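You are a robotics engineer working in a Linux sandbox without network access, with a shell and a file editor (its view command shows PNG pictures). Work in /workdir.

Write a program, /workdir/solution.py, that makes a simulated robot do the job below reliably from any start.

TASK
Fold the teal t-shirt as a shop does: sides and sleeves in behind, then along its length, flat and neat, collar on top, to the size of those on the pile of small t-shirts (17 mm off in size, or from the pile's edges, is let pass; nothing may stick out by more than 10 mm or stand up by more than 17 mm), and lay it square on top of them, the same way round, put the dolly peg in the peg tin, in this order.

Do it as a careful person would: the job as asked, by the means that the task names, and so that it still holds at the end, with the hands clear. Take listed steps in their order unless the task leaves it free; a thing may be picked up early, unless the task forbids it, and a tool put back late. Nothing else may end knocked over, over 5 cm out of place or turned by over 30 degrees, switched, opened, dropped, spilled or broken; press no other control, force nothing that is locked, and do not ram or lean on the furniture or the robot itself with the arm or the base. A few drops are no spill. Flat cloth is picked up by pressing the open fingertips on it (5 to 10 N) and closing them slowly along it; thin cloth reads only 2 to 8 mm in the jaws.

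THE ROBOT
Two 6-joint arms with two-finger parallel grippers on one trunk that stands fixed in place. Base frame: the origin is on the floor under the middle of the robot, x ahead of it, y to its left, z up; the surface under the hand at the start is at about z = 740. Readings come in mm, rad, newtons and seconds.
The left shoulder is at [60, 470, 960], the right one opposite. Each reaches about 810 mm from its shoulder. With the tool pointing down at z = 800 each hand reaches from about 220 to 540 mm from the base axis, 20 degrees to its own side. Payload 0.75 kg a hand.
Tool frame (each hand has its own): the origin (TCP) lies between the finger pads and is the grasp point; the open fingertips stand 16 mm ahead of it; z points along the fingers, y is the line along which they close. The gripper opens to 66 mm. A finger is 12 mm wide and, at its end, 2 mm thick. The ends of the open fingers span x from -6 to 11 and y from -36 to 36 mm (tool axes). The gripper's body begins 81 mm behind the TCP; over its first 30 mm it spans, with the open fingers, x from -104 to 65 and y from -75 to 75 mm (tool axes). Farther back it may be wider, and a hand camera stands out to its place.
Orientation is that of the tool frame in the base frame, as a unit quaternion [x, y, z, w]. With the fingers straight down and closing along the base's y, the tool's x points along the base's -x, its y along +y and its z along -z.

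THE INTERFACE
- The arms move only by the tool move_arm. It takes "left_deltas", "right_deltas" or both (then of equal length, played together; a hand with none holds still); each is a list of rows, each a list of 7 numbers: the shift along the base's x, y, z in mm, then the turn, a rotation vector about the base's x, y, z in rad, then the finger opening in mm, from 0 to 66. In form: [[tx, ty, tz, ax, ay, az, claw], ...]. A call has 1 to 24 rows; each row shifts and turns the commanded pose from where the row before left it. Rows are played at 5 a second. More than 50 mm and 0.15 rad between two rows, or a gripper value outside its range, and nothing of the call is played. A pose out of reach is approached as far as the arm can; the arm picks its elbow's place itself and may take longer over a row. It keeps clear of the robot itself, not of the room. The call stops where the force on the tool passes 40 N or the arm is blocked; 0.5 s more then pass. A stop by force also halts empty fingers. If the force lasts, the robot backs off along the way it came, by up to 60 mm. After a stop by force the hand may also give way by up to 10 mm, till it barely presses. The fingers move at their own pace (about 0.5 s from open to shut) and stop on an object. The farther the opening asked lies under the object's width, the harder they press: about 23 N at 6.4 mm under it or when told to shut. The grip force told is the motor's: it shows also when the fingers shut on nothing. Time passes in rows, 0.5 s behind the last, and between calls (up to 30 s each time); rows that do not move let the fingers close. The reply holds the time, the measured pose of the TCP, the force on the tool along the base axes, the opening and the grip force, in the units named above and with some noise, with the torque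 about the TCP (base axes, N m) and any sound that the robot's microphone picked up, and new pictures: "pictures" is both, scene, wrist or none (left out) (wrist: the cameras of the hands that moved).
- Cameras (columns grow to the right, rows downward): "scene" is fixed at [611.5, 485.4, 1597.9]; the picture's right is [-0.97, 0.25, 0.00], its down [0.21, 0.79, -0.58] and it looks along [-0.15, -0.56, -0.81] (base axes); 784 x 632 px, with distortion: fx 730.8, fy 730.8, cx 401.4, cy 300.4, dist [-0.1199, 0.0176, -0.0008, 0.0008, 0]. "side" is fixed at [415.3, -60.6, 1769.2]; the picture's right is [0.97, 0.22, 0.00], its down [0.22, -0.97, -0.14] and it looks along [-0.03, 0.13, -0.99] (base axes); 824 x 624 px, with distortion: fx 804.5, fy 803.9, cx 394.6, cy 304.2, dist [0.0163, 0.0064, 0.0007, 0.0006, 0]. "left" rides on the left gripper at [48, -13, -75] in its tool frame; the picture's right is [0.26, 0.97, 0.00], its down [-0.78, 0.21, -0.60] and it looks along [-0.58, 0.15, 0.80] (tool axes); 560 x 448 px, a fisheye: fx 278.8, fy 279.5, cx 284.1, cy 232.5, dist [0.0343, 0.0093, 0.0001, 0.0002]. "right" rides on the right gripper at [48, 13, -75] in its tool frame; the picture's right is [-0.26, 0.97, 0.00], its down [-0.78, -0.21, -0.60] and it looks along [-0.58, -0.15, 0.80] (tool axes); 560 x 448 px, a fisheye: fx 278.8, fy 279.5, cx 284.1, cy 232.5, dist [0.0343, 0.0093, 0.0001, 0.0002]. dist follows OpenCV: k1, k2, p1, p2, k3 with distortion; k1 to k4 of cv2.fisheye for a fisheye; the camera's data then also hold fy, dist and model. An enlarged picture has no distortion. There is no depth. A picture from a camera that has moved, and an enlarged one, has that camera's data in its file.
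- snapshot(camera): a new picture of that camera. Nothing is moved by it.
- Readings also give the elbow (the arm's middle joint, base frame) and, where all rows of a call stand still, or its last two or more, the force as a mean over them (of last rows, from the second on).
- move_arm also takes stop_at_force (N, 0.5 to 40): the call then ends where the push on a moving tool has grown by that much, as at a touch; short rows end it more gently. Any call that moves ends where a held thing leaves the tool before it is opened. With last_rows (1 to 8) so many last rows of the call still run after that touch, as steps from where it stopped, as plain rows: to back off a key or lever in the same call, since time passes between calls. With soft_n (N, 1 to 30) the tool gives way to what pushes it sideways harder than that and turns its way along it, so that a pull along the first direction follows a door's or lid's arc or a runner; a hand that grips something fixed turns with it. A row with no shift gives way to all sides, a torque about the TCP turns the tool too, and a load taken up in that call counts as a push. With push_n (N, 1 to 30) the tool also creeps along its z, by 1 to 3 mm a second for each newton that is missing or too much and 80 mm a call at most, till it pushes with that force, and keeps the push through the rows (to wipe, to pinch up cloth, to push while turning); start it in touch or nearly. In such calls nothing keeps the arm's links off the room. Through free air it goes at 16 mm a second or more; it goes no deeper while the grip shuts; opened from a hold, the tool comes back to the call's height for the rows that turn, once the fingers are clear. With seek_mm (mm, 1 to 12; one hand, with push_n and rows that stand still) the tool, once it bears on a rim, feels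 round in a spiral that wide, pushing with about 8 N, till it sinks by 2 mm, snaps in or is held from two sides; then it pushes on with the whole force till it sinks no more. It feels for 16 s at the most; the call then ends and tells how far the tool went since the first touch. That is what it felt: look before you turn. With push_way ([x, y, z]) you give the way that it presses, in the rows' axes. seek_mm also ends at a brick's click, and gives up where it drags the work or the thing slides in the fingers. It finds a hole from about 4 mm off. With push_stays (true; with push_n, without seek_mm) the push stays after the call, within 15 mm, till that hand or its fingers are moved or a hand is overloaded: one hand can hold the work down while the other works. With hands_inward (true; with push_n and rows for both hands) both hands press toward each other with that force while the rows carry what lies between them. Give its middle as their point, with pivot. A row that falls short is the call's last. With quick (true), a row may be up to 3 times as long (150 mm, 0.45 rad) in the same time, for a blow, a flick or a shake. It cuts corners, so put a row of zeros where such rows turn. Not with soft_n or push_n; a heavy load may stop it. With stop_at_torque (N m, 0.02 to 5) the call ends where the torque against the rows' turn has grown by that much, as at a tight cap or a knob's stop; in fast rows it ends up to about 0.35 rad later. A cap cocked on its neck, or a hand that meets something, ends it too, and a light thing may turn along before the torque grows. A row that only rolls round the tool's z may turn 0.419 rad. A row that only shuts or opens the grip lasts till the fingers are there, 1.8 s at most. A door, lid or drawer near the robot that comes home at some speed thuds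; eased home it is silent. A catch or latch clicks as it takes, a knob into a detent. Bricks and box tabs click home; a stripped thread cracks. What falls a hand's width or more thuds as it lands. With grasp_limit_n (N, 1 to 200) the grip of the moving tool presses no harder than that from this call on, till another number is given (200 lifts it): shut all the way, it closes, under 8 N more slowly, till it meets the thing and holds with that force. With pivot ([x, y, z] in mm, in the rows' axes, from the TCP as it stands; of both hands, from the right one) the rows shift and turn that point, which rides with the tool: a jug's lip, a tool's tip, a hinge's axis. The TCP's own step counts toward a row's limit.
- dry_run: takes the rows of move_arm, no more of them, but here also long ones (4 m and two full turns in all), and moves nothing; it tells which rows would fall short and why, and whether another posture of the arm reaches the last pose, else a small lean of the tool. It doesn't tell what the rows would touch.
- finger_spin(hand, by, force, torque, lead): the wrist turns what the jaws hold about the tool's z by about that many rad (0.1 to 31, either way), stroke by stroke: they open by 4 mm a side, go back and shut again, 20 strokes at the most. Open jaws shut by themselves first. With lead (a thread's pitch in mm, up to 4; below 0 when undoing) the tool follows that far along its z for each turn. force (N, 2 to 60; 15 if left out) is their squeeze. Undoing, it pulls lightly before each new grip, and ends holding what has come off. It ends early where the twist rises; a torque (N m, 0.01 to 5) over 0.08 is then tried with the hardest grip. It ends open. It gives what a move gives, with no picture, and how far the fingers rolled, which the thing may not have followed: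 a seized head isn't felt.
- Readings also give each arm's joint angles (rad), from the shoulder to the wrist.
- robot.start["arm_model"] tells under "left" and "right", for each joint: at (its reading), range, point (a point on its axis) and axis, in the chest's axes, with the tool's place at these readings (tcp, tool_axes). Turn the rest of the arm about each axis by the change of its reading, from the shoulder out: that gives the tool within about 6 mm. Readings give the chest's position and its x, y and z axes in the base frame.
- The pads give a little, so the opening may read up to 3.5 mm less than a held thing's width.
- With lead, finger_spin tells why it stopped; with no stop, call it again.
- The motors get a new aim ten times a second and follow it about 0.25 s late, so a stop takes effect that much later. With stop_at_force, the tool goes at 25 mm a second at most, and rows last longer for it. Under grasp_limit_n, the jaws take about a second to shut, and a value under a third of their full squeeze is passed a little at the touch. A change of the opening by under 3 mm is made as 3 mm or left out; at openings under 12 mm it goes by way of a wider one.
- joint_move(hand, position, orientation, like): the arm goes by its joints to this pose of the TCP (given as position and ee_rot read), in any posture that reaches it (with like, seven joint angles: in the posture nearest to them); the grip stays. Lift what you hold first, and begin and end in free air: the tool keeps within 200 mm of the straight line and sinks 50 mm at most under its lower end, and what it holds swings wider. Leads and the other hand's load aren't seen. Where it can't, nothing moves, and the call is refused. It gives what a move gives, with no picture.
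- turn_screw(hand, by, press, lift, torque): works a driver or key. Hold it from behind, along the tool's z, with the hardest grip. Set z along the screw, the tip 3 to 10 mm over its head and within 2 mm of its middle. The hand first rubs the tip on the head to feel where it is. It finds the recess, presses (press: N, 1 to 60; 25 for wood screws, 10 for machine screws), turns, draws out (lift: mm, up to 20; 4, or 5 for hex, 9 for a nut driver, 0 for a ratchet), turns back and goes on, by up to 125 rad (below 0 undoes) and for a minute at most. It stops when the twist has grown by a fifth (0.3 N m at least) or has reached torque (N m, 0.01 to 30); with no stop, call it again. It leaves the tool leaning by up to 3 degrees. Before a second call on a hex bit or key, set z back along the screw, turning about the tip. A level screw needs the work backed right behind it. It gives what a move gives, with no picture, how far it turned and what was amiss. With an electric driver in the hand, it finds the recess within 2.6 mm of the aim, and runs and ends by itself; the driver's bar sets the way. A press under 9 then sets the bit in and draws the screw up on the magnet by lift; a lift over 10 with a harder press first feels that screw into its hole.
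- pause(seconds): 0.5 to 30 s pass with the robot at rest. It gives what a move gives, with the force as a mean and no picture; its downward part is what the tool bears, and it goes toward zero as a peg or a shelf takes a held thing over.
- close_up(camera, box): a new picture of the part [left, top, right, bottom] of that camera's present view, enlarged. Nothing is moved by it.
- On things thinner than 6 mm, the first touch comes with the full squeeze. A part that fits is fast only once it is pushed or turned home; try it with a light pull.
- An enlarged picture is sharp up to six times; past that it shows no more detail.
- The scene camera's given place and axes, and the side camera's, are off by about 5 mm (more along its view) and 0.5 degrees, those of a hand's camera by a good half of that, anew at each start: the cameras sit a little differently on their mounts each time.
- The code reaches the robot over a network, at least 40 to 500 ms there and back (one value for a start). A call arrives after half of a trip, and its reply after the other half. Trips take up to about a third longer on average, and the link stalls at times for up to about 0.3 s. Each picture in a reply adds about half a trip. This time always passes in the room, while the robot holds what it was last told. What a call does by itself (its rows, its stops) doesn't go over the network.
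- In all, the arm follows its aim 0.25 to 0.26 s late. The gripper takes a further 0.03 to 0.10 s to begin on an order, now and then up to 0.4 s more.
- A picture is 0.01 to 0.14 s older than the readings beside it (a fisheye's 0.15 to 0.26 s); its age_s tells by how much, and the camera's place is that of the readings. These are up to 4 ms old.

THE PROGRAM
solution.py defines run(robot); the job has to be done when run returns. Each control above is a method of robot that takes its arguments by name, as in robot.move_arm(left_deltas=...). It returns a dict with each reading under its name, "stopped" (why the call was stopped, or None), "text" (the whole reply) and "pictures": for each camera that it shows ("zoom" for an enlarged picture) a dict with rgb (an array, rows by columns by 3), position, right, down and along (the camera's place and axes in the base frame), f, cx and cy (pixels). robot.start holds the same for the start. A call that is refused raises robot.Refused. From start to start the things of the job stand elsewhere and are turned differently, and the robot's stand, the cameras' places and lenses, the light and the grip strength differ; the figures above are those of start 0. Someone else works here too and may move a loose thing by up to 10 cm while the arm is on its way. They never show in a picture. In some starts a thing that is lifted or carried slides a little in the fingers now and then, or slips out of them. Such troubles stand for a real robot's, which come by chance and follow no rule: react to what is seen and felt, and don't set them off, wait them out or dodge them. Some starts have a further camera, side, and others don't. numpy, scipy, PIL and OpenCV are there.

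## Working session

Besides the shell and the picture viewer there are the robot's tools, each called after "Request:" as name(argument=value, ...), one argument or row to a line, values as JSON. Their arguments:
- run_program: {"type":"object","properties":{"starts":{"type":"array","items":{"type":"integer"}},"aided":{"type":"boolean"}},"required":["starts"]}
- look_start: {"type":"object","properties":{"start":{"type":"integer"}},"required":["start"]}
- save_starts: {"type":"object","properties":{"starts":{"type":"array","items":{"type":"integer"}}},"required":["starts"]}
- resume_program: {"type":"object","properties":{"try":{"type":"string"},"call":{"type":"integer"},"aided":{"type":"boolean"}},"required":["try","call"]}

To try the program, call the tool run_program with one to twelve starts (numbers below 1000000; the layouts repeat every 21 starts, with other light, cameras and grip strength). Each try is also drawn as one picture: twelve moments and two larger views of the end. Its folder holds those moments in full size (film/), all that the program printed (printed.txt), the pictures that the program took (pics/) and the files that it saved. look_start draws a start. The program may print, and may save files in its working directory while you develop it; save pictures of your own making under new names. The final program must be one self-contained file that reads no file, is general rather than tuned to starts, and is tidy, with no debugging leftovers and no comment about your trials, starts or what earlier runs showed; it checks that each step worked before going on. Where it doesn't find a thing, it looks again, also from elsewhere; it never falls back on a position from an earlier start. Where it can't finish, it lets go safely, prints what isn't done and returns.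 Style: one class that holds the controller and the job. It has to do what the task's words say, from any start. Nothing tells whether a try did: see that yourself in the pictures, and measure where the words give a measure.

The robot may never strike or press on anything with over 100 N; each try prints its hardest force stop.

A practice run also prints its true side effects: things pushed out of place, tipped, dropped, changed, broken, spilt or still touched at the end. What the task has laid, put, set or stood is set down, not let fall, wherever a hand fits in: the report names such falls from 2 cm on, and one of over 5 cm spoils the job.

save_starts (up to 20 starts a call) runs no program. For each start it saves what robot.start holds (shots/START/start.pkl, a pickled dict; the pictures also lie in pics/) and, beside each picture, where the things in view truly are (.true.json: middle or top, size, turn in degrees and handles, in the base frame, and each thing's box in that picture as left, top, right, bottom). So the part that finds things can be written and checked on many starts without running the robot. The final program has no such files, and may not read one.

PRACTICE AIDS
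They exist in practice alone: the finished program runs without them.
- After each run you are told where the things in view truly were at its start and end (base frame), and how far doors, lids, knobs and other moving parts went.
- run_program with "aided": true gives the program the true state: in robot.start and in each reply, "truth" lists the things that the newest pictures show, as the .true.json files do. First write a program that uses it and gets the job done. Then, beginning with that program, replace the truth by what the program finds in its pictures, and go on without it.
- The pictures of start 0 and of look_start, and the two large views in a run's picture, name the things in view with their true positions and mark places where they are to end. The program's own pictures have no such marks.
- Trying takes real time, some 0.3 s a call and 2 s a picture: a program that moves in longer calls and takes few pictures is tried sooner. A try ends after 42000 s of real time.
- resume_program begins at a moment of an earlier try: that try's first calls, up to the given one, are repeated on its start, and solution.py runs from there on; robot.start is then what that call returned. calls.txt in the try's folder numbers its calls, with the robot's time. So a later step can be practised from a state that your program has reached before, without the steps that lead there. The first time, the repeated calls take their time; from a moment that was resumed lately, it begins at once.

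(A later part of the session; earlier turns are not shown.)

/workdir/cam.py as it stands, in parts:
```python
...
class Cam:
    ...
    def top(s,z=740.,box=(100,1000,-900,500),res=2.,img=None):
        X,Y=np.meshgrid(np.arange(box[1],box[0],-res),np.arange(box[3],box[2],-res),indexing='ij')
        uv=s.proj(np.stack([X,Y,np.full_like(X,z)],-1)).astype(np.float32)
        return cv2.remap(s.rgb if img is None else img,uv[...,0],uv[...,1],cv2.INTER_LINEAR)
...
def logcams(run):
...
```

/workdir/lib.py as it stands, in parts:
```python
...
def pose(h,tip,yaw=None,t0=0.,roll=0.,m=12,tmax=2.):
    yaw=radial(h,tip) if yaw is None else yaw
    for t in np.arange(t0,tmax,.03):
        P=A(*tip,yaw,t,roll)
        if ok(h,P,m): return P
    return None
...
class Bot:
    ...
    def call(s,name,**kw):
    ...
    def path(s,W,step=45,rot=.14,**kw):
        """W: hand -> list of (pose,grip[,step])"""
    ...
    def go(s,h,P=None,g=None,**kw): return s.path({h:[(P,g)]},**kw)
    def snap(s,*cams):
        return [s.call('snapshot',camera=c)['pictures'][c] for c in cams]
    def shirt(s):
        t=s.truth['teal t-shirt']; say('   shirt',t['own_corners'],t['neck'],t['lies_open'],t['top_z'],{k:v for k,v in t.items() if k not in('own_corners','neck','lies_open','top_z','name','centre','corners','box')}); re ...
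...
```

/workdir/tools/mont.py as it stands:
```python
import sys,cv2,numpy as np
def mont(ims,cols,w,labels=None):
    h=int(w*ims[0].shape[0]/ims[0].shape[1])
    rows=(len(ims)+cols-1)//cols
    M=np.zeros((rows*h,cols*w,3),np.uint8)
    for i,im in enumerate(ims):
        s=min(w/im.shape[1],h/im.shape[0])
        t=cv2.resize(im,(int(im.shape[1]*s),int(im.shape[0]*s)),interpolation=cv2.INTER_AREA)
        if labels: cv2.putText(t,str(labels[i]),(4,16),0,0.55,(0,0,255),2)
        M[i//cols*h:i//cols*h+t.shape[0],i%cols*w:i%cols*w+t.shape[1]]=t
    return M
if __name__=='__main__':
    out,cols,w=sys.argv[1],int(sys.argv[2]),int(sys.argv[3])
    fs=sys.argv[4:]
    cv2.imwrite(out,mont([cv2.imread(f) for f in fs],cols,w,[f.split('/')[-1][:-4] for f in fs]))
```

```bash
cd /workdir; for s in 33 54 27 48 8 0; do echo == $s; ls runs/008_start$s | grep -E 'scene|side' | tr '\n' ' '; done; ls runs/008_start33; cat runs/008_start33/out.txt | cut -c1-260
```

```text
== 33
p000_scene.jpg p000_side.jpg p007_side.jpg p011_scene.jpg p015_scene.jpg p016_side.jpg p019_scene.jpg p023_scene.jpg p024_side.jpg p027_scene.jpg p031_scene.jpg p032_side.jpg p037_scene.jpg p040_scene.jpg p041_side.jpg p044_scene.jpg p047_scene.jpg p048_side.jpg == 54
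p000_scene.jpg p000_side.jpg p007_side.jpg p011_scene.jpg p015_scene.jpg p016_side.jpg p019_scene.jpg p024_scene.jpg p025_side.jpg p028_scene.jpg p032_scene.jpg p033_side.jpg p038_scene.jpg p041_scene.jpg p042_side.jpg p045_scene.jpg p048_scene.jpg p049_side.jpg == 27
p000_scene.jpg p000_side.jpg p007_side.jpg p011_scene.jpg p016_scene.jpg p017_side.jpg p020_scene.jpg p024_scene.jpg p025_side.jpg p028_scene.jpg p032_scene.jpg p033_side.jpg p038_scene.jpg p041_scene.jpg p042_side.jpg p045_scene.jpg p048_scene.jpg p049_side.jpg == 48
p000_scene.jpg p000_side.jpg p007_side.jpg p011_scene.jpg p016_scene.jpg p017_side.jpg p020_scene.jpg p024_scene.jpg p025_side.jpg p028_scene.jpg p032_scene.jpg p033_side.jpg p038_scene.jpg p041_scene.jpg p042_side.jpg p045_scene.jpg p048_scene.jpg p049_side.jpg == 8
p000_scene.jpg p000_side.jpg p008_side.jpg p012_scene.jpg p017_scene.jpg p018_side.jpg p021_scene.jpg p026_scene.jpg p027_side.jpg p030_scene.jpg p034_scene.jpg p035_side.jpg p040_scene.jpg p043_scene.jpg p044_side.jpg p047_scene.jpg p050_scene.jpg p051_side.jpg == 0
p000_scene.jpg p000_side.jpg p007_side.jpg p011_scene.jpg p016_scene.jpg p017_side.jpg p020_scene.jpg p024_scene.jpg p025_side.jpg p030_scene.jpg p033_scene.jpg p034_side.jpg p037_scene.jpg p040_scene.jpg p041_side.jpg calls.txt
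film
film.png
log.pkl
out.txt
p000_left.jpg
p000_right.jpg
p000_scene.jpg
p000_side.jpg
p007_side.jpg
p011_scene.jpg
p015_scene.jpg
p016_side.jpg
p017_left.jpg
p017_right.jpg
p018_left.jpg
p018_right.jpg
p019_scene.jpg
p023_scene.jpg
p024_side.jpg
p025_left.jpg
p025_right.jpg
p026_left.jpg
p026_right.jpg
p027_scene.jpg
p031_scene.jpg
p032_side.jpg
p034_right.jpg
p035_left.jpg
p035_right.jpg
p036_left.jpg
p036_right.jpg
p037_left.jpg
p037_right.jpg
p037_scene.jpg
p040_scene.jpg
p041_side.jpg
p042_left.jpg
p042_right.jpg
p043_left.jpg
p043_right.jpg
p044_left.jpg
p044_right.jpg
p044_scene.jpg
p047_scene.jpg
p048_side.jpg
pics
printed.txt
probe.pkl
solution.py
#1 t=2.6 real=2 l:[ 304.1  467.9 1078.9] e=[ 4.2 -2.  -1.1] F=[7.9 0.3 2.1] gap=66.0 r:[ 303.7 -469.5 1084.2] e=[3.9 0.2 4.2] F=[ 4.5 -0.9 -0.3] gap=66.0
   shirt [[427.0, -41.0, 741.0], [379.0, 5.0, 741.0], [348.0, 34.0, 745.0], [492.0, -92.0, 741.0]] [376.0, 71.0, 741.0] 0.24 813.0 {}
every row is in reach {'stopped': None, 'every row is in reach': '', 'truth': [{'name': 'teal t-shirt', 'centre': [408.0, -39.0, 766.0], 'corners': [[370.0, -132.0, 771.0], [529.0, -100.0, 747.0], [411.0, 75.0, 748.0], [291.0, -36.0, 745.0]], 'top_z': 813.0, '
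#2 t=10.0 real=4 l:[336.9 235.5 748.4] e=[ 1.1 -0.3  5.4] F=[-0.1 -0.6 11.3] gap=13.8
#3 t=14.6 real=5 l:[353.7 472.6 865.5] e=[-5.9 -2.2 -7.5] F=[ 0.9  0.4 -5.4] gap=34.7
#4 t=18.2 real=4 l:[551.5 281.3 771.9] e=[-1.9  0.1  3.9] F=[-0.4  0.4  2.8] gap=2.5
#5 t=22.1 real=5 l:[693.5 482.8 863.5] e=[ -5.8  -2.  -34.3] F=[ 0.9 -0.3 -4.9] gap=25.5
#6 t=24.7 real=3 l:[ 304.   468.8 1083.4] e=[ 4.  -1.   3.4] F=[6.4 0.9 3.7] gap=65.5 r:[ 303.4 -471.3 1084.4] e=[ 3.6 -1.7  4.4] F=[ 4.1  0.9 -1.3] gap=66.0
   shirt [[427.0, -41.0, 741.0], [379.0, 5.0, 741.0], [348.0, 34.0, 745.0], [492.0, -92.0, 741.0]] [376.0, 71.0, 741.0] 0.24 813.0 {}
   shirt [[427.0, -41.0, 741.0], [379.0, 5.0, 741.0], [348.0, 34.0, 745.0], [492.0, -92.0, 741.0]] [376.0, 71.0, 741.0] 0.24 813.0 {}
#8 t=28.5 real=9 l:[346.3  70.6 749.9] e=[-1.6  1.3  5.9] F=[0.3 2.3 3.8] gap=59.6 r:[508.7 -99.  752. ] e=[-2.4 -5.3  8. ] F=[-3.  -3.8  2.2] gap=60.0
#9 t=31.4 real=81 l:[351.1  70.1 743.7] e=[ 3.   1.  13.5] F=[-7.2 15.1 20.6] gap=3.5 r:[509.3 -94.9 740.4] e=[-2.  -1.3 10.4] F=[-8.9 -9.2  6.3] gap=3.9
#10 t=32.4 real=48 l:[343.3  84.6 757.2] e=[ -4.4   3.  -12.6] F=[ 4.9 -6.6 -6.8] gap=3.5 r:[ 503.8 -112.8  753.2] e=[ -7.1  -6.7 -16.7] F=[10.3 13.1 -5.3] gap=3.9
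#11 t=35.8 real=89 l:[ 470.2  142.8 1179.6] e=[ 0.4 -2.1 -0.5] F=[-12.1   7.8 -11.2] gap=3.2 r:[ 472.8  -98.4 1160. ] e=[  2.8   6.5 -19.9] F=[-0.7 -1.9 -4.3] gap=3.9
#12 t=41.2 real=135 l:[289.3 147.2 755.7] e=[-0.5  2.2 -0.3] F=[ 2.9 -4.8 -0.7] gap=3.2 r:[ 288.3 -112.2  750.4] e=[-1.7 -6.8 -5.6] F=[ 7.2 10.  -5.3] gap=3.9
#13 t=43.2 real=44 l:[284.9 149.7 850.5] e=[ -4.7   4.4 -15.5] F=[ 0.1  0.6 -6.4] gap=40.2 r:[ 285.4 -114.7  856.5] e=[-4.5 -9.3 -9.5] F=[-0.7 -0.8 -5.4] gap=39.8
#14 t=45.8 real=3 l:[ 300.2  468.8 1075.5] e=[ 0.5 -1.  -4.5] F=[ 1.8  0.3 -5.2] gap=66.0 r:[ 298.9 -469.8 1080.7] e=[-0.8 -0.2  0.7] F=[ 0.   0.4 -4.8] gap=65.8
   shirt [[484.0, -186.0, 742.0], [601.0, 75.0, 744.0], [452.0, 182.0, 749.0], [272.0, -96.0, 751.0]] [299.0, 122.0, 762.0] 0.65 801.0 {}
#17 t=50.4 real=13 l:[577.8  73.4 746.4] e=[-5.9  3.1  2.3] F=[-12.7   7.2   6.5] gap=45.1 r:[ 478.5 -169.9  755.4] e=[ 0.4 -5.2 11.4] F=[3.1 1.4 3.5] gap=44.9
#18 t=52.8 real=57 l:[582.5  66.6 746.3] e=[-1.5 -3.4 16. ] F=[-13.7   7.2  13.5] gap=3.0 r:[ 480.6 -166.4  747.4] e=[ 2.3 -1.8 17.3] F=[-0.2 -0.9  9.6] gap=3.9
#19 t=55.9 real=71 l:[ 475.2  126.5 1162.3] e=[  5.8  -5.6 -17.5] F=[-2.7  1.  -5.6] gap=3.0 r:[ 471.6 -134.1 1181. ] e=[ 2.  -2.2  1.1] F=[-12.4  -8.8 -12.1] gap=3.9
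#20 t=61.5 real=106 l:[288.6 132.9 756.5] e=[-1.1  0.9  0.5] F=[ 3.5 -4.9 -1.7] gap=2.8 r:[ 288.1 -138.5  757.5] e=[-1.4 -6.4  1.5] F=[ 5.5  7.  -2.1] gap=3.9
#21 t=63.5 real=35 l:[285.7 136.  854.1] e=[ -3.7   3.7 -11.9] F=[ 0.5 -0.1 -6.1] gap=39.8 r:[ 284.5 -141.2  857.4] e=[-4.8 -9.  -8.6] F=[-0.6 -1.6 -5.4] gap=39.8
#22 t=66.4 real=3 l:[ 301.1  468.2 1079.5] e=[ 1.3 -1.6 -0.5] F=[ 2.2 -1.1 -4.7] gap=65.8 r:[ 300.4 -470.4 1084.3] e=[ 0.7 -0.8  4.3] F=[-0.6  0.4 -5.8] gap=66.0
   shirt [[296.0, -146.0, 755.0], [300.0, 123.0, 762.0], [587.0, 203.0, 748.0], [561.0, -142.0, 741.0]] [664.0, -7.0, 742.0] 0.8 773.0 {}
side (np.float64(632.4907080831769), [array([572.2, 184.8]), array([314.2, 109.2])], array([-0.,  1.]), False)
H2 left of axis True
#25 t=71.2 real=9 l:[569.5 185.7 750. ] e=[-2.7  1.   6. ] F=[ 1.2 -1.   2.4] gap=44.9 r:[315.  101.7 747.6] e=[ 1.  -7.5  3.7] F=[-2.4 -8.6  3.6] gap=44.9
#26 t=77.2 real=113 l:[574.1 184.1 743.4] e=[ 1.5 -0.5 13.3] F=[-2.4  1.5 11.8] gap=7.1 r:[317.  106.2 742.6] e=[ 2.7 -3.3 12.5] F=[ -3.9 -15.2   8.8] gap=5.8
keep True faceup False toward True
#27 t=80.7 real=87 l:[ 467.1  124.9 1201.6] e=[ -2.8 -12.8  -8.3] F=[-6.2  3.  -9.4] gap=3.9 r:[ 466.8 -165.7 1209.9] e=[-2.9 11.7 -0.1] F=[-11.1  -5.1 -13.4] gap=3.7
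#28 t=85.2 real=96 l:[296.8 130.2 759. ] e=[-3.4 -7.6  3. ] F=[  4.1 -13.4  -2. ] gap=3.9 r:[ 296.9 -174.6  760.3] e=[-3.   3.   4.3] F=[ 5.4 16.7 -2.8] gap=3.7
#29 t=88.0 real=55 l:[294.5 142.8 854.2] e=[ -5.4   4.4 -11.8] F=[ 0.3 -0.9 -5.2] gap=39.8 r:[ 294.  -184.   861.4] e=[-5.7 -5.9 -4.6] F=[-0.9  0.3 -5.8] gap=39.6
#30 t=90.4 real=2 l:[ 300.4  467.5 1079.3] e=[ 0.7 -2.4 -0.7] F=[ 2.1  0.4 -4.1] gap=66.0 r:[ 301.  -470.  1079.7] e=[ 1.4 -0.4 -0.3] F=[ 0.1  1.  -5.8] gap=65.5
   shirt [[429.0, -167.0, 750.0], [237.0, -165.0, 764.0], [221.0, 33.0, 745.0], [628.0, -10.0, 741.0]] [444.0, 125.0, 742.0] 0.69 775.0 {}
#33 t=95.8 real=4 r:[ 439.8 -122.8 1153.4] e=[ 0.3 -2.5  3.6] F=[-12.4 -10.9 -12.1] gap=65.5
#35 t=100.6 real=11 l:[262.1   7.1 744.9] e=[ 8.3 13.   0.9] F=[ 2.1 17.7  3. ] gap=39.8 r:[ 267.6 -148.2  751.8] e=[  5.5 -16.    7.8] F=[  2.7 -17.6   5. ] gap=39.6
#36 t=101.6 real=21 l:[262.7   7.9 741.4] e=[ 9.  13.8 11.4] F=[ 1.4 23.9 11.5] gap=39.6 r:[ 270.8 -144.7  746.2] e=[  8.6 -12.9  16.2] F=[ -1.6 -29.4  20.4] gap=39.6
     ["left hand out of reach, approached as far as the arm can: row 1 (row 1: the arm would meet the robot's body; short by 8.0 mm and 0.0 rad)"]
#37 t=102.7 real=28 l:[264.4   8.1 741.9] e=[-69.3  43.4 -14.1] F=[1.2 0.1 6.3] gap=6.2 r:[ 271.9 -144.6  746.4] e=[ 28.2 -19.8  -9.6] F=[1.2 1.6 2. ] gap=4.6
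     ['left hand out of reach, approached as far as the arm can: row 1 (row 1: the arm would meet the other arm; short by 20.0 mm and 0.035 rad)', 'right hand out of reach, approached as far as the arm can: row 1 (row 1: the arm would meet the other arm; short
#38 t=104.7 real=44 l:[265.1   9.2 834.4] e=[  0.9   0.6 -17.5] F=[-1.  -0.1 -5.4] gap=24.6 r:[ 268.5 -147.2  843.7] e=[ -3.1  -2.3 -12.7] F=[-0.2 -0.5 -5.9] gap=25.1
#39 t=108.3 real=3 l:[ 302.6  463.2 1081.2] e=[ 2.8 -7.1  1.2] F=[ 2.1  0.1 -6.3] gap=66.0 r:[ 301.9 -464.4 1078.8] e=[ 2.   5.6 -1.2] F=[-2.7  1.5 -5.4] gap=66.0
   shirt [[430.0, -167.0, 750.0], [232.0, -174.0, 763.0], [229.0, 33.0, 747.0], [628.0, -10.0, 741.0]] [445.0, 125.0, 742.0] 0.7 773.0 {}
#42 t=113.2 real=10 l:[574.8 -19.6 748.5] e=[-2.4 -2.3  4.5] F=[-11.4   8.4   6. ] gap=40.0 r:[ 435.2 -121.8  748. ] e=[3.1 3.3 4. ] F=[2.3 1.5 3. ] gap=40.0
#43 t=119.1 real=117 l:[578.5 -25.3 747.9] e=[ 1.1 -7.8 17.5] F=[-9.2  6.2 11.3] gap=3.9 r:[ 436.6 -119.2  742.3] e=[ 4.4  5.8 12.3] F=[-0.5 -1.  12.6] gap=3.2
#44 t=122.3 real=69 l:[427.4  35.1 773.3] e=[12.4 -9.  17.3] F=[ 15.6 -13.9  10.4] gap=3.9 r:[ 433.9 -128.2  744.2] e=[-16.2   4.5 -11.8] F=[-13.6  -2.3  -6.6] gap=3.2
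#45 t=128.7 real=116 l:[420.6  42.6 861.3] e=[ 6.1 -2.2 -4.7] F=[1.9 1.7 1.7] gap=24.8 r:[ 439.5 -135.6  829.9] e=[-10.2  -2.5 -36.1] F=[ -3.6  -0.9 -10.2] gap=25.3
#46 t=131.5 real=8 l:[ 304.6  462.7 1081.5] e=[ 4.9 -7.6  1.5] F=[ 1.5 -0.8 -5. ] gap=66.0 r:[ 302.9 -464.2 1076.7] e=[ 3.2  5.9 -3.3] F=[ 0.5  0.1 -5.6] gap=66.0
   shirt [[436.0, -178.0, 752.0], [238.0, -192.0, 761.0], [227.0, 34.0, 744.0], [463.0, 64.0, 759.0]] [449.0, 112.0, 742.0] 0.52 789.0 {}
```

```bash
cd /workdir; cat > tools/seq.py <<'E'
import sys; sys.path.insert(0,'/workdir'); sys.path.insert(0,'/workdir/tools')
from cam import *; from mont import mont
# usage: out cam box res runs...
out,cam=sys.argv[1],sys.argv[2]; runs=sys.argv[3:]
rows=[]
for r in runs:
    log,cs=logcams(r)
    ims=[];lab=[]
    for c in cs:
        if c.name==cam and c.e['n']>8 and c.e['call'][0]=='snapshot':
            t=c.top(745,(150,800,-380,380),2.)[:,:,::-1].copy(); cv2.putText(t,r.split('start')[-1]+':'+str(c.e['n']),(4,16),0,.55,(0,0,255),2); ims.append(t)
    rows.append(ims)
n=max(len(r) for r in rows); z=np.zeros_like(rows[0][0])
cv2.imwrite(out,np.vstack([np.hstack(r+[z]*(n-len(r))) for r in rows]))
E
rm -f view/a.png; python tools/seq.py view/a.png side runs/008_start{33,54,27,48}; python tools/seq.py view/b.png side runs/008_start{8,0,49,12}; python tools/seq.py view/c.png side runs/008_start{7,28,6,21}
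```

```text
(no output)
```

View /workdir/view/a.png

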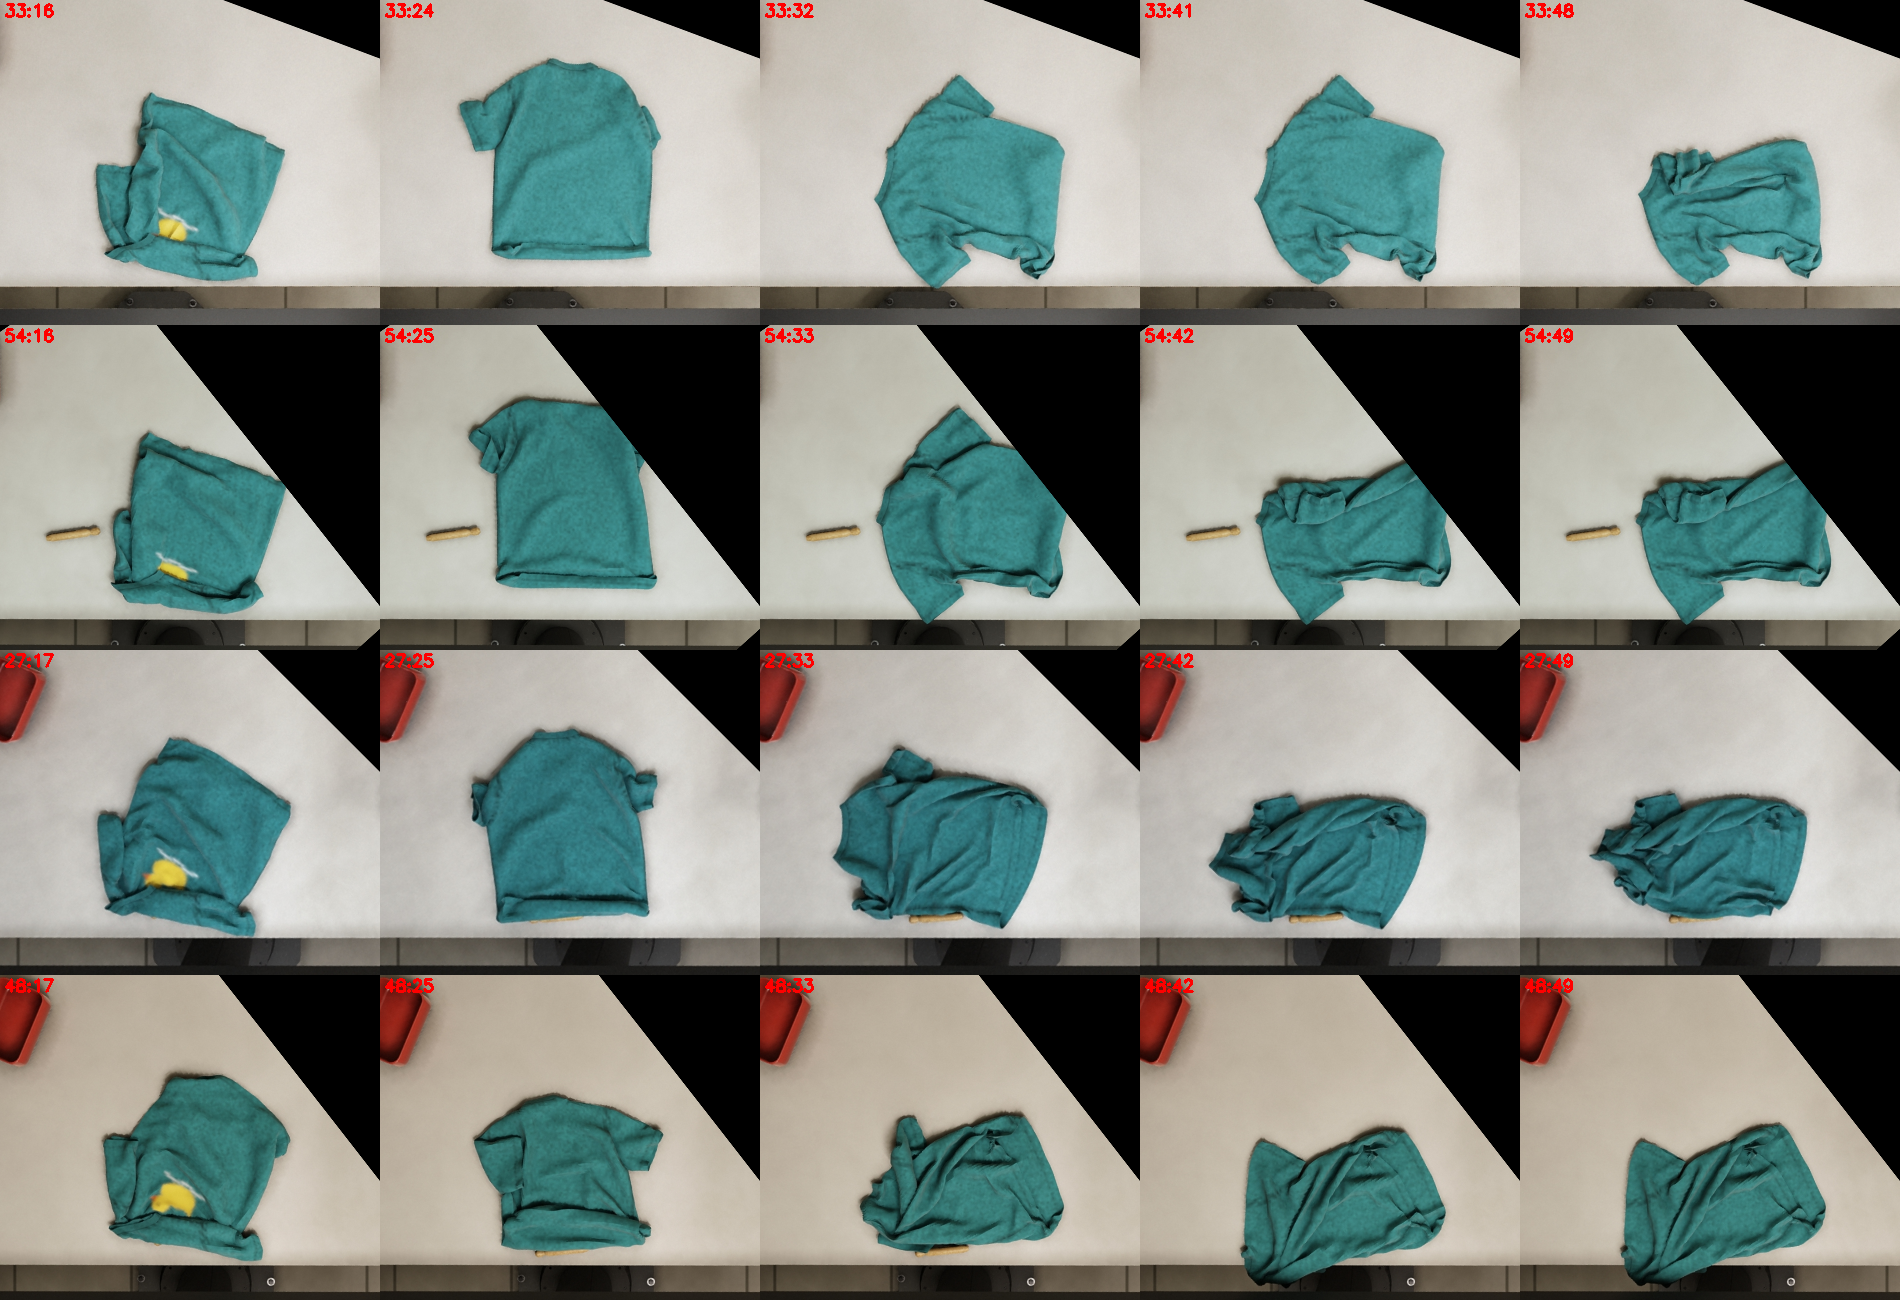

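View /workdir/view/b.png

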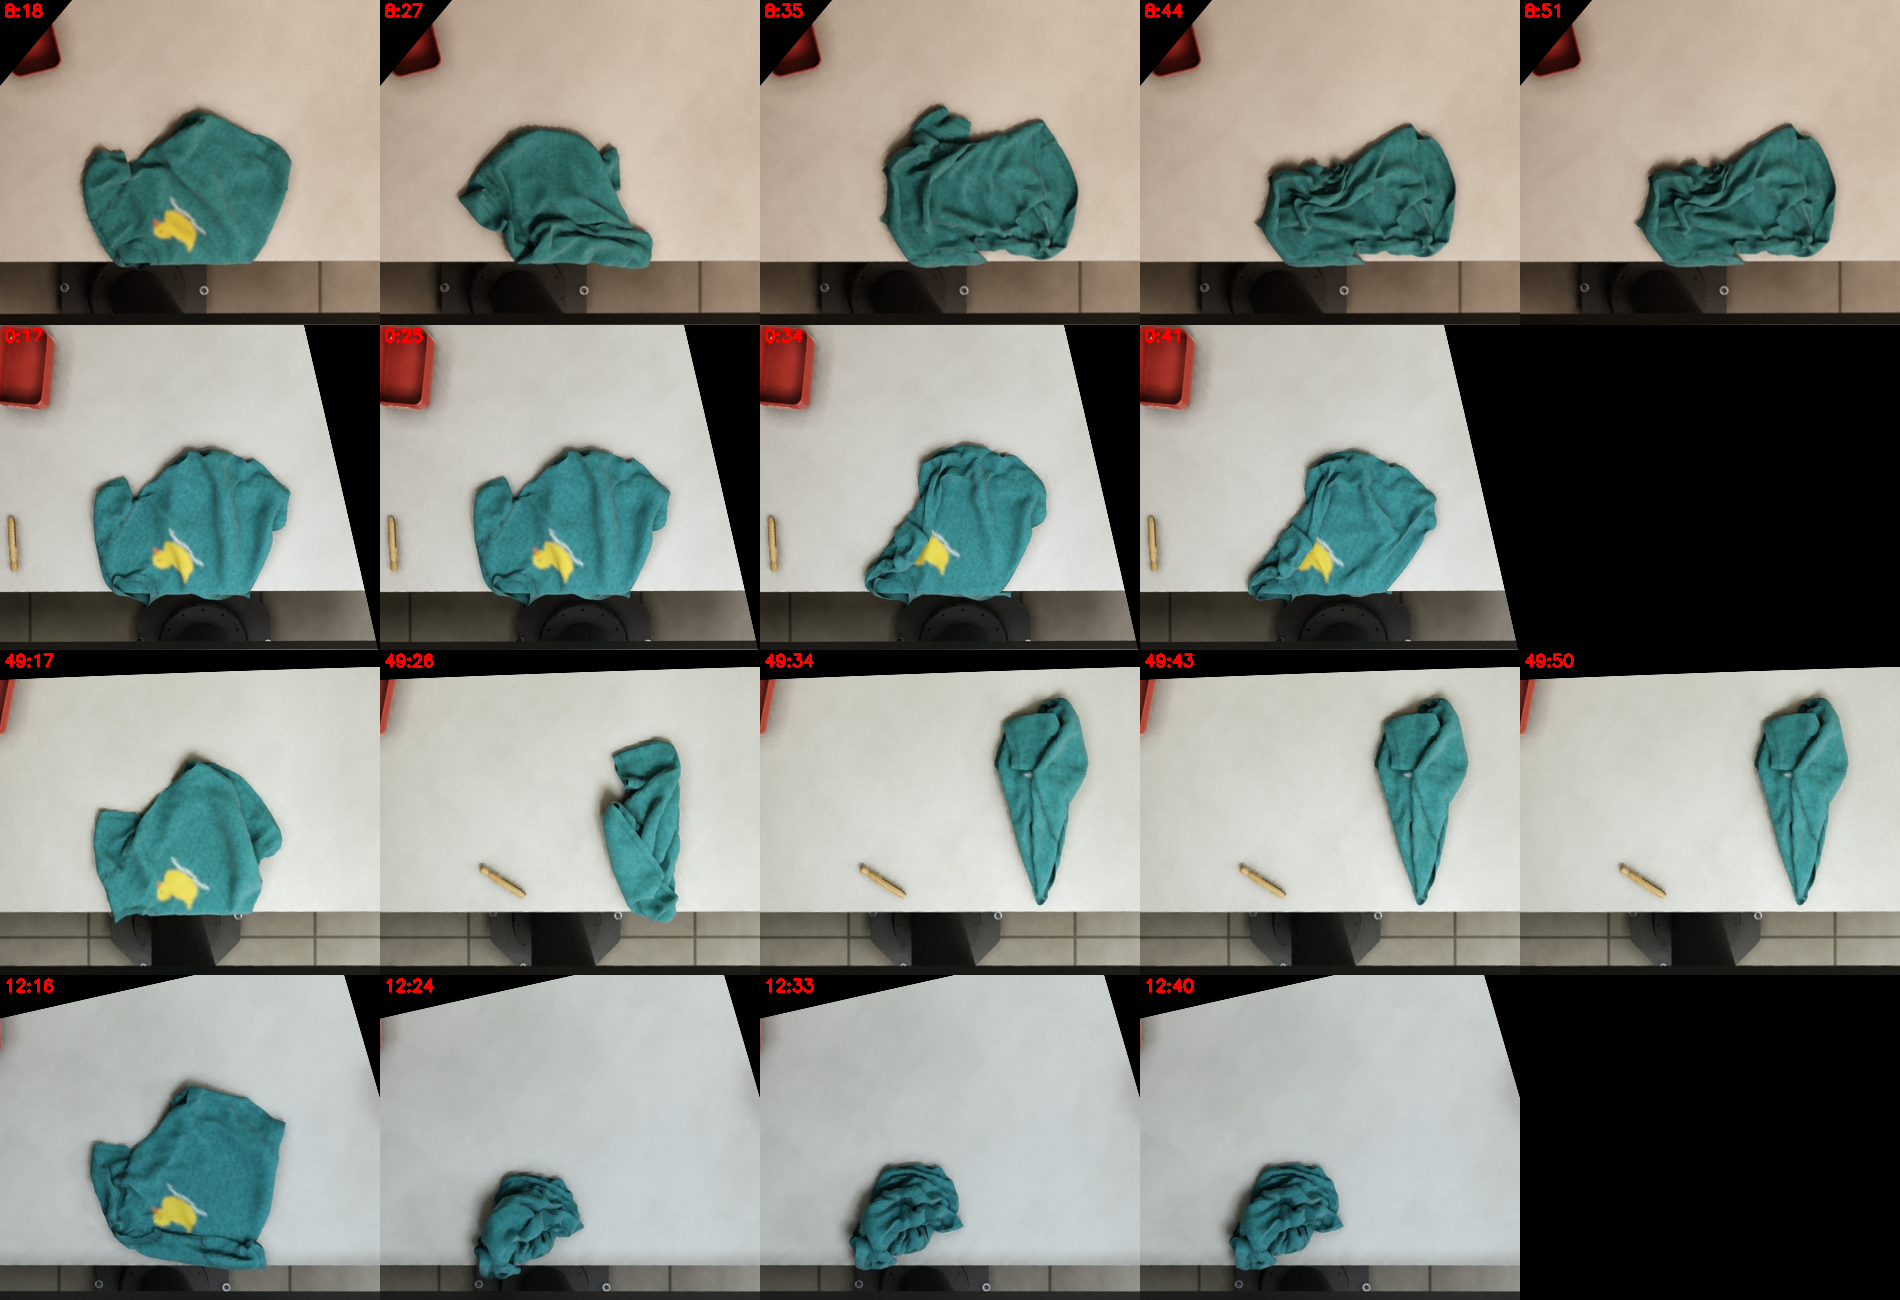

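View /workdir/view/c.png

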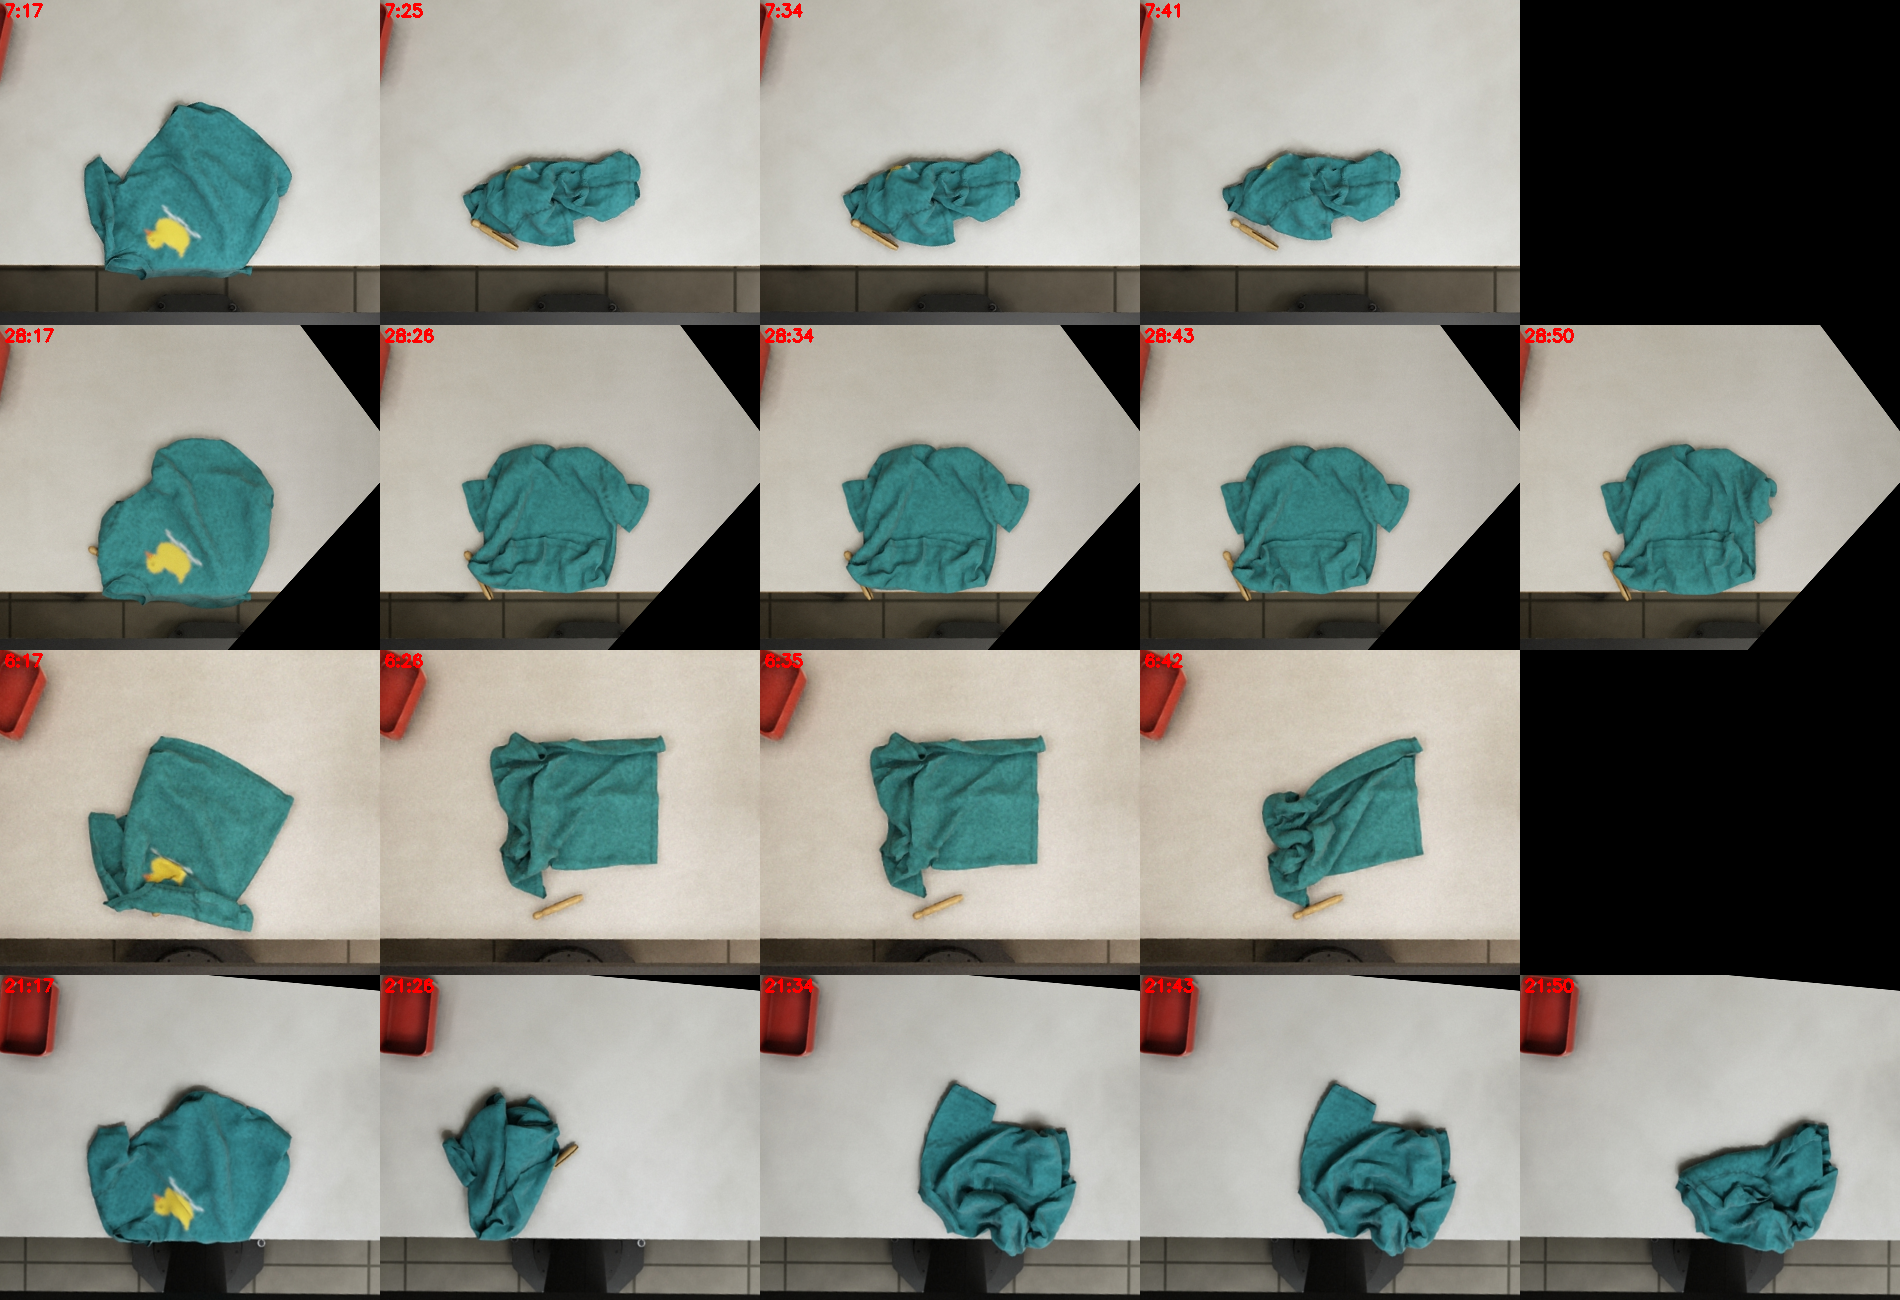

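```bash
cd /workdir; rm -f view/a.png; R=runs/008_start33; S=runs/008_start54; ls $S | grep -E 'left|right' | tr '\n' ' '; python tools/mont.py view/a.png 4 480 $R/p017_left.jpg $R/p018_left.jpg $R/p017_right.jpg $R/p018_right.jpg $R/p025_left.jpg $R/p026_left.jpg $R/p025_right.jpg $R/p026_right.jpg $R/p019_scene.jpg $R/p027_scene.jpg $S/p019_scene.jpg $S/p038_scene.jpg
```

```text
p000_left.jpg p000_right.jpg p017_left.jpg p017_right.jpg p018_left.jpg p018_right.jpg p026_left.jpg p026_right.jpg p027_left.jpg p027_right.jpg p035_right.jpg p036_left.jpg p036_right.jpg p037_left.jpg p037_right.jpg p038_left.jpg p038_right.jpg p043_left.jpg p043_right.jpg p044_left.jpg p044_right.jpg p045_left.jpg p045_right.jpg 
```

View /workdir/view/a.png

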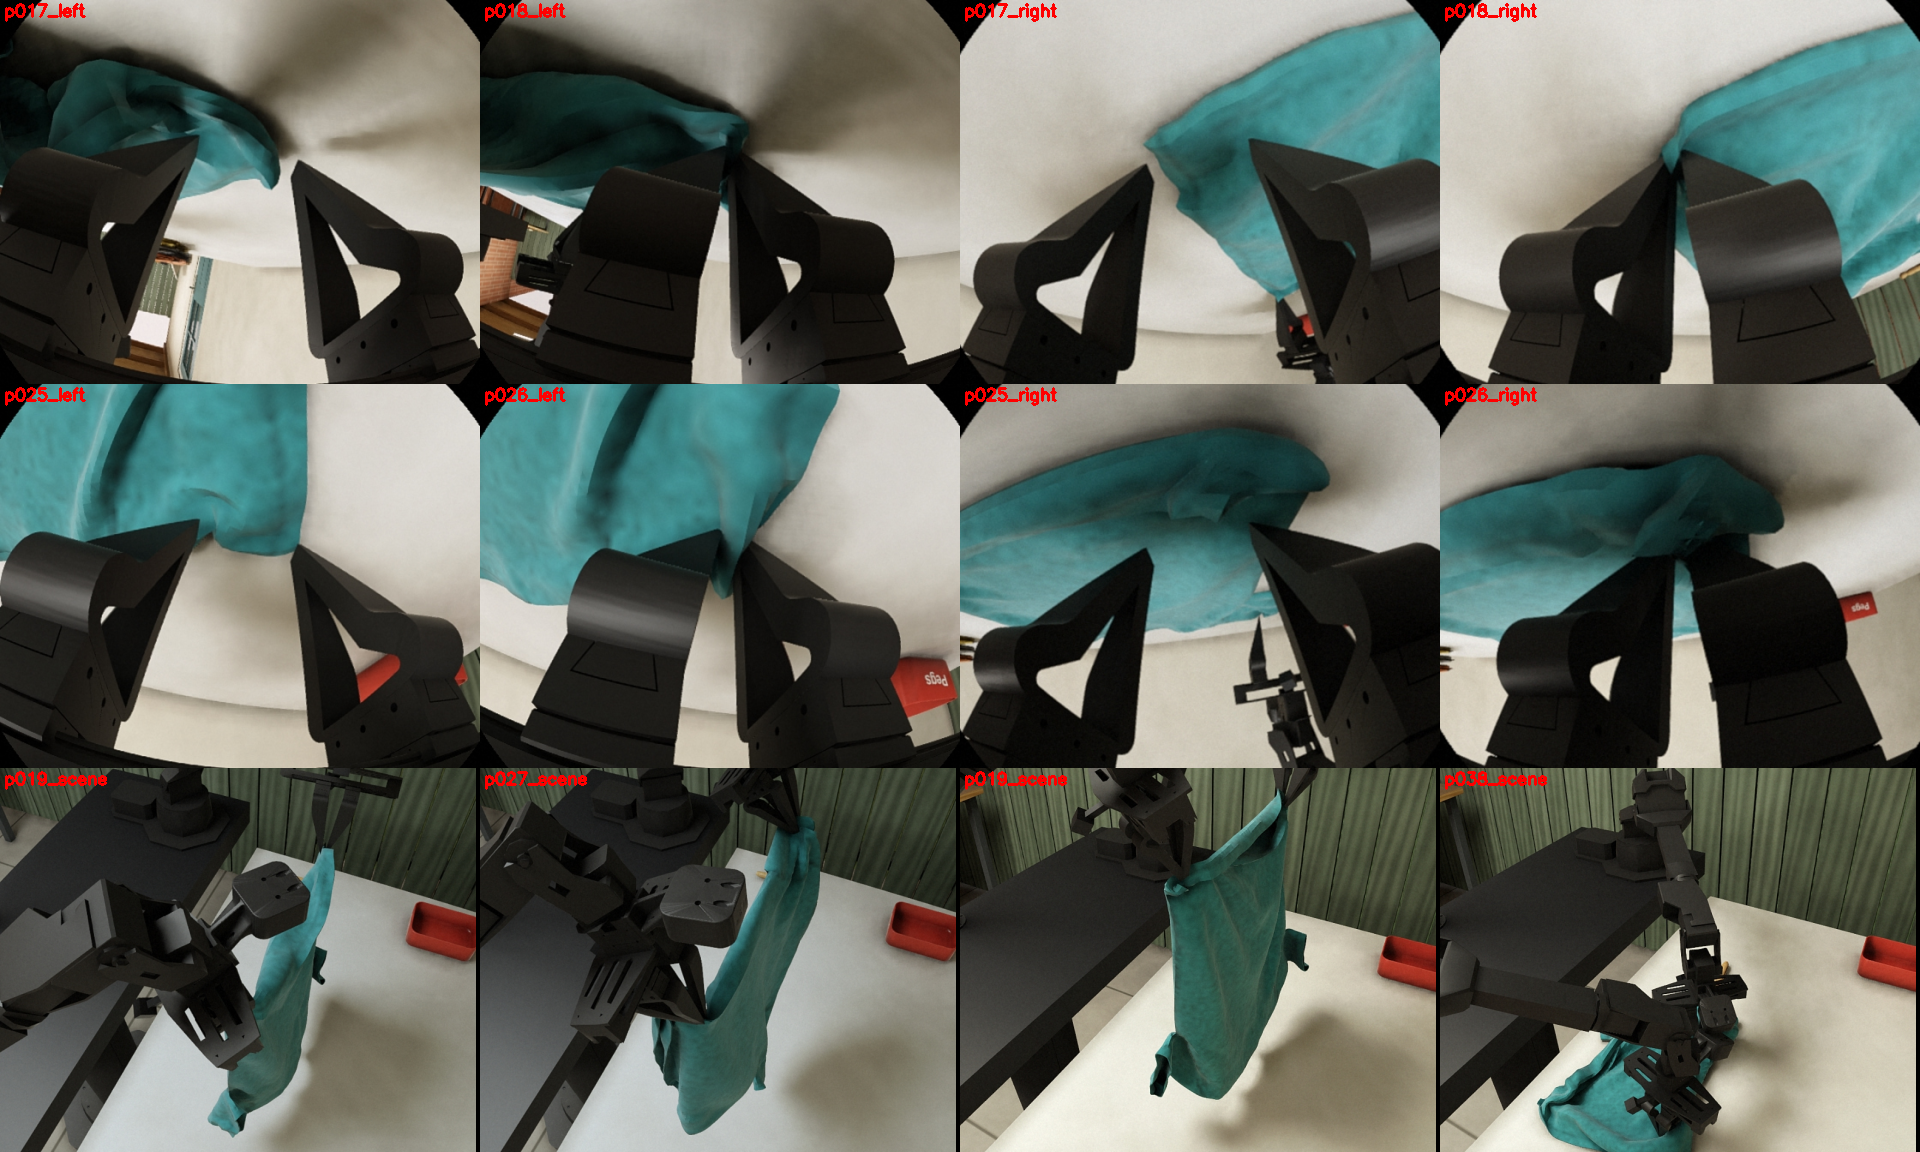

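```bash
cd /workdir; sed -i 's/        s.start=int(os.getcwd().*/        import re; s.start=int(re.search(r"start(\\d+)",os.getcwd()).group(1)); s.run=int(os.path.basename(os.getcwd())[:3])/' lib.py; cat > solution.py <<'E'
import sys; sys.path.insert(0,'/workdir')
from lib import *
def run(robot):
    print(os.getcwd(),time.strftime('%H:%M:%S'))
    b=Bot(robot)
    b.call('close_up',camera='side',box=[200,100,620,420]); b.call('close_up',camera='scene',box=[200,100,620,420])
    b.go('right',pose('right',(440,-120,1150),t0=.3,roll=-1.5)); b.snap('right'); b.shirt()
    print(time.strftime('%H:%M:%S'))
E
sed -n 20,27p runs/008_start33/calls.txt | cut -c1-150; sed -n 22,27p runs/008_start54/calls.txt | cut -c1-150; wc -l runs/008_start33/calls.txt
```

```text
20 4.7 s dry_run
21 4.8 s dry_run
22 4.9 s dry_run
23 5.0 s dry_run
24 5.1 s dry_run
25 5.2 s dry_run
26 5.3 s dry_run
27 10.0 s move_arm
22 5.1 s dry_run
23 5.2 s dry_run
24 5.3 s dry_run
25 5.5 s dry_run
26 5.6 s dry_run
27 10.4 s move_arm
73 runs/008_start33/calls.txt
```

Request:
resume_program(
  try="008_start33",
  call=49,
  aided=true,
)

```text
start 33: the program ran to its end; ended at 72 s after 4 calls; force stops 0; side effects: none; picture: runs/009_start33/film.png
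truly, at the start (base frame, mm): teal t-shirt middle [408.0, -39.0, 766.0], its own corners (two of the hem, then the upper outer ends) [[427.0, -41.0, 741.0], [379.0, 5.0, 741.0], [348.0, 34.0, 745.0], [492.0, -92.0, 741.0]], the middle of its top edge [376.0, 71.0, 741.0], 24% lying open; dolly peg middle [336.0, 236.0, 747.0], turned 1.0 degrees; peg tin top [575.0, 234.0, 744.0], turned -88.0 degrees; peg tin middle [575.0, 234.0, 765.0], turned -88.0 degrees
truly, at the end (base frame, mm): teal t-shirt middle [464.0, -5.0, 747.0], its own corners (two of the hem, then the upper outer ends) [[296.0, -146.0, 755.0], [300.0, 123.0, 762.0], [587.0, 203.0, 748.0], [561.0, -142.0, 741.0]], the middle of its top edge [664.0, -7.0, 742.0], 80% lying open; dolly peg middle [357.0, 472.0, 747.0], turned 90.0 degrees; peg tin top [718.0, 432.0, 744.0], turned -88.0 degrees
/workdir/runs/009_start33 15:02:31
15:02:37
```

Request:
resume_program(
  try="008_start54",
  call=50,
  aided=true,
)

```text
start 54: the program ran to its end; ended at 72 s after 4 calls; force stops 1, the hardest at 40 N; side effects: none; picture: runs/010_start54/film.png
truly, at the start (base frame, mm): teal t-shirt middle [408.0, -40.0, 766.0], its own corners (two of the hem, then the upper outer ends) [[427.0, -41.0, 741.0], [379.0, 5.0, 741.0], [348.0, 33.0, 745.0], [492.0, -92.0, 741.0]], the middle of its top edge [376.0, 71.0, 741.0], 24% lying open; dolly peg middle [336.0, 236.0, 747.0], turned 1.0 degrees; peg tin top [575.0, 234.0, 744.0], turned -88.0 degrees; peg tin middle [575.0, 234.0, 765.0], turned -88.0 degrees
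truly, at the end (base frame, mm): teal t-shirt middle [481.0, 2.0, 748.0], its own corners (two of the hem, then the upper outer ends) [[312.0, -164.0, 753.0], [302.0, 131.0, 753.0], [593.0, 195.0, 758.0], [569.0, -127.0, 745.0]], the middle of its top edge [627.0, 13.0, 742.0], 72% lying open; dolly peg middle [390.0, 235.0, 747.0], turned 8.0 degrees; peg tin top [717.0, 433.0, 744.0], turned -88.0 degrees
/workdir/runs/010_start54 15:09:01
15:09:08
```

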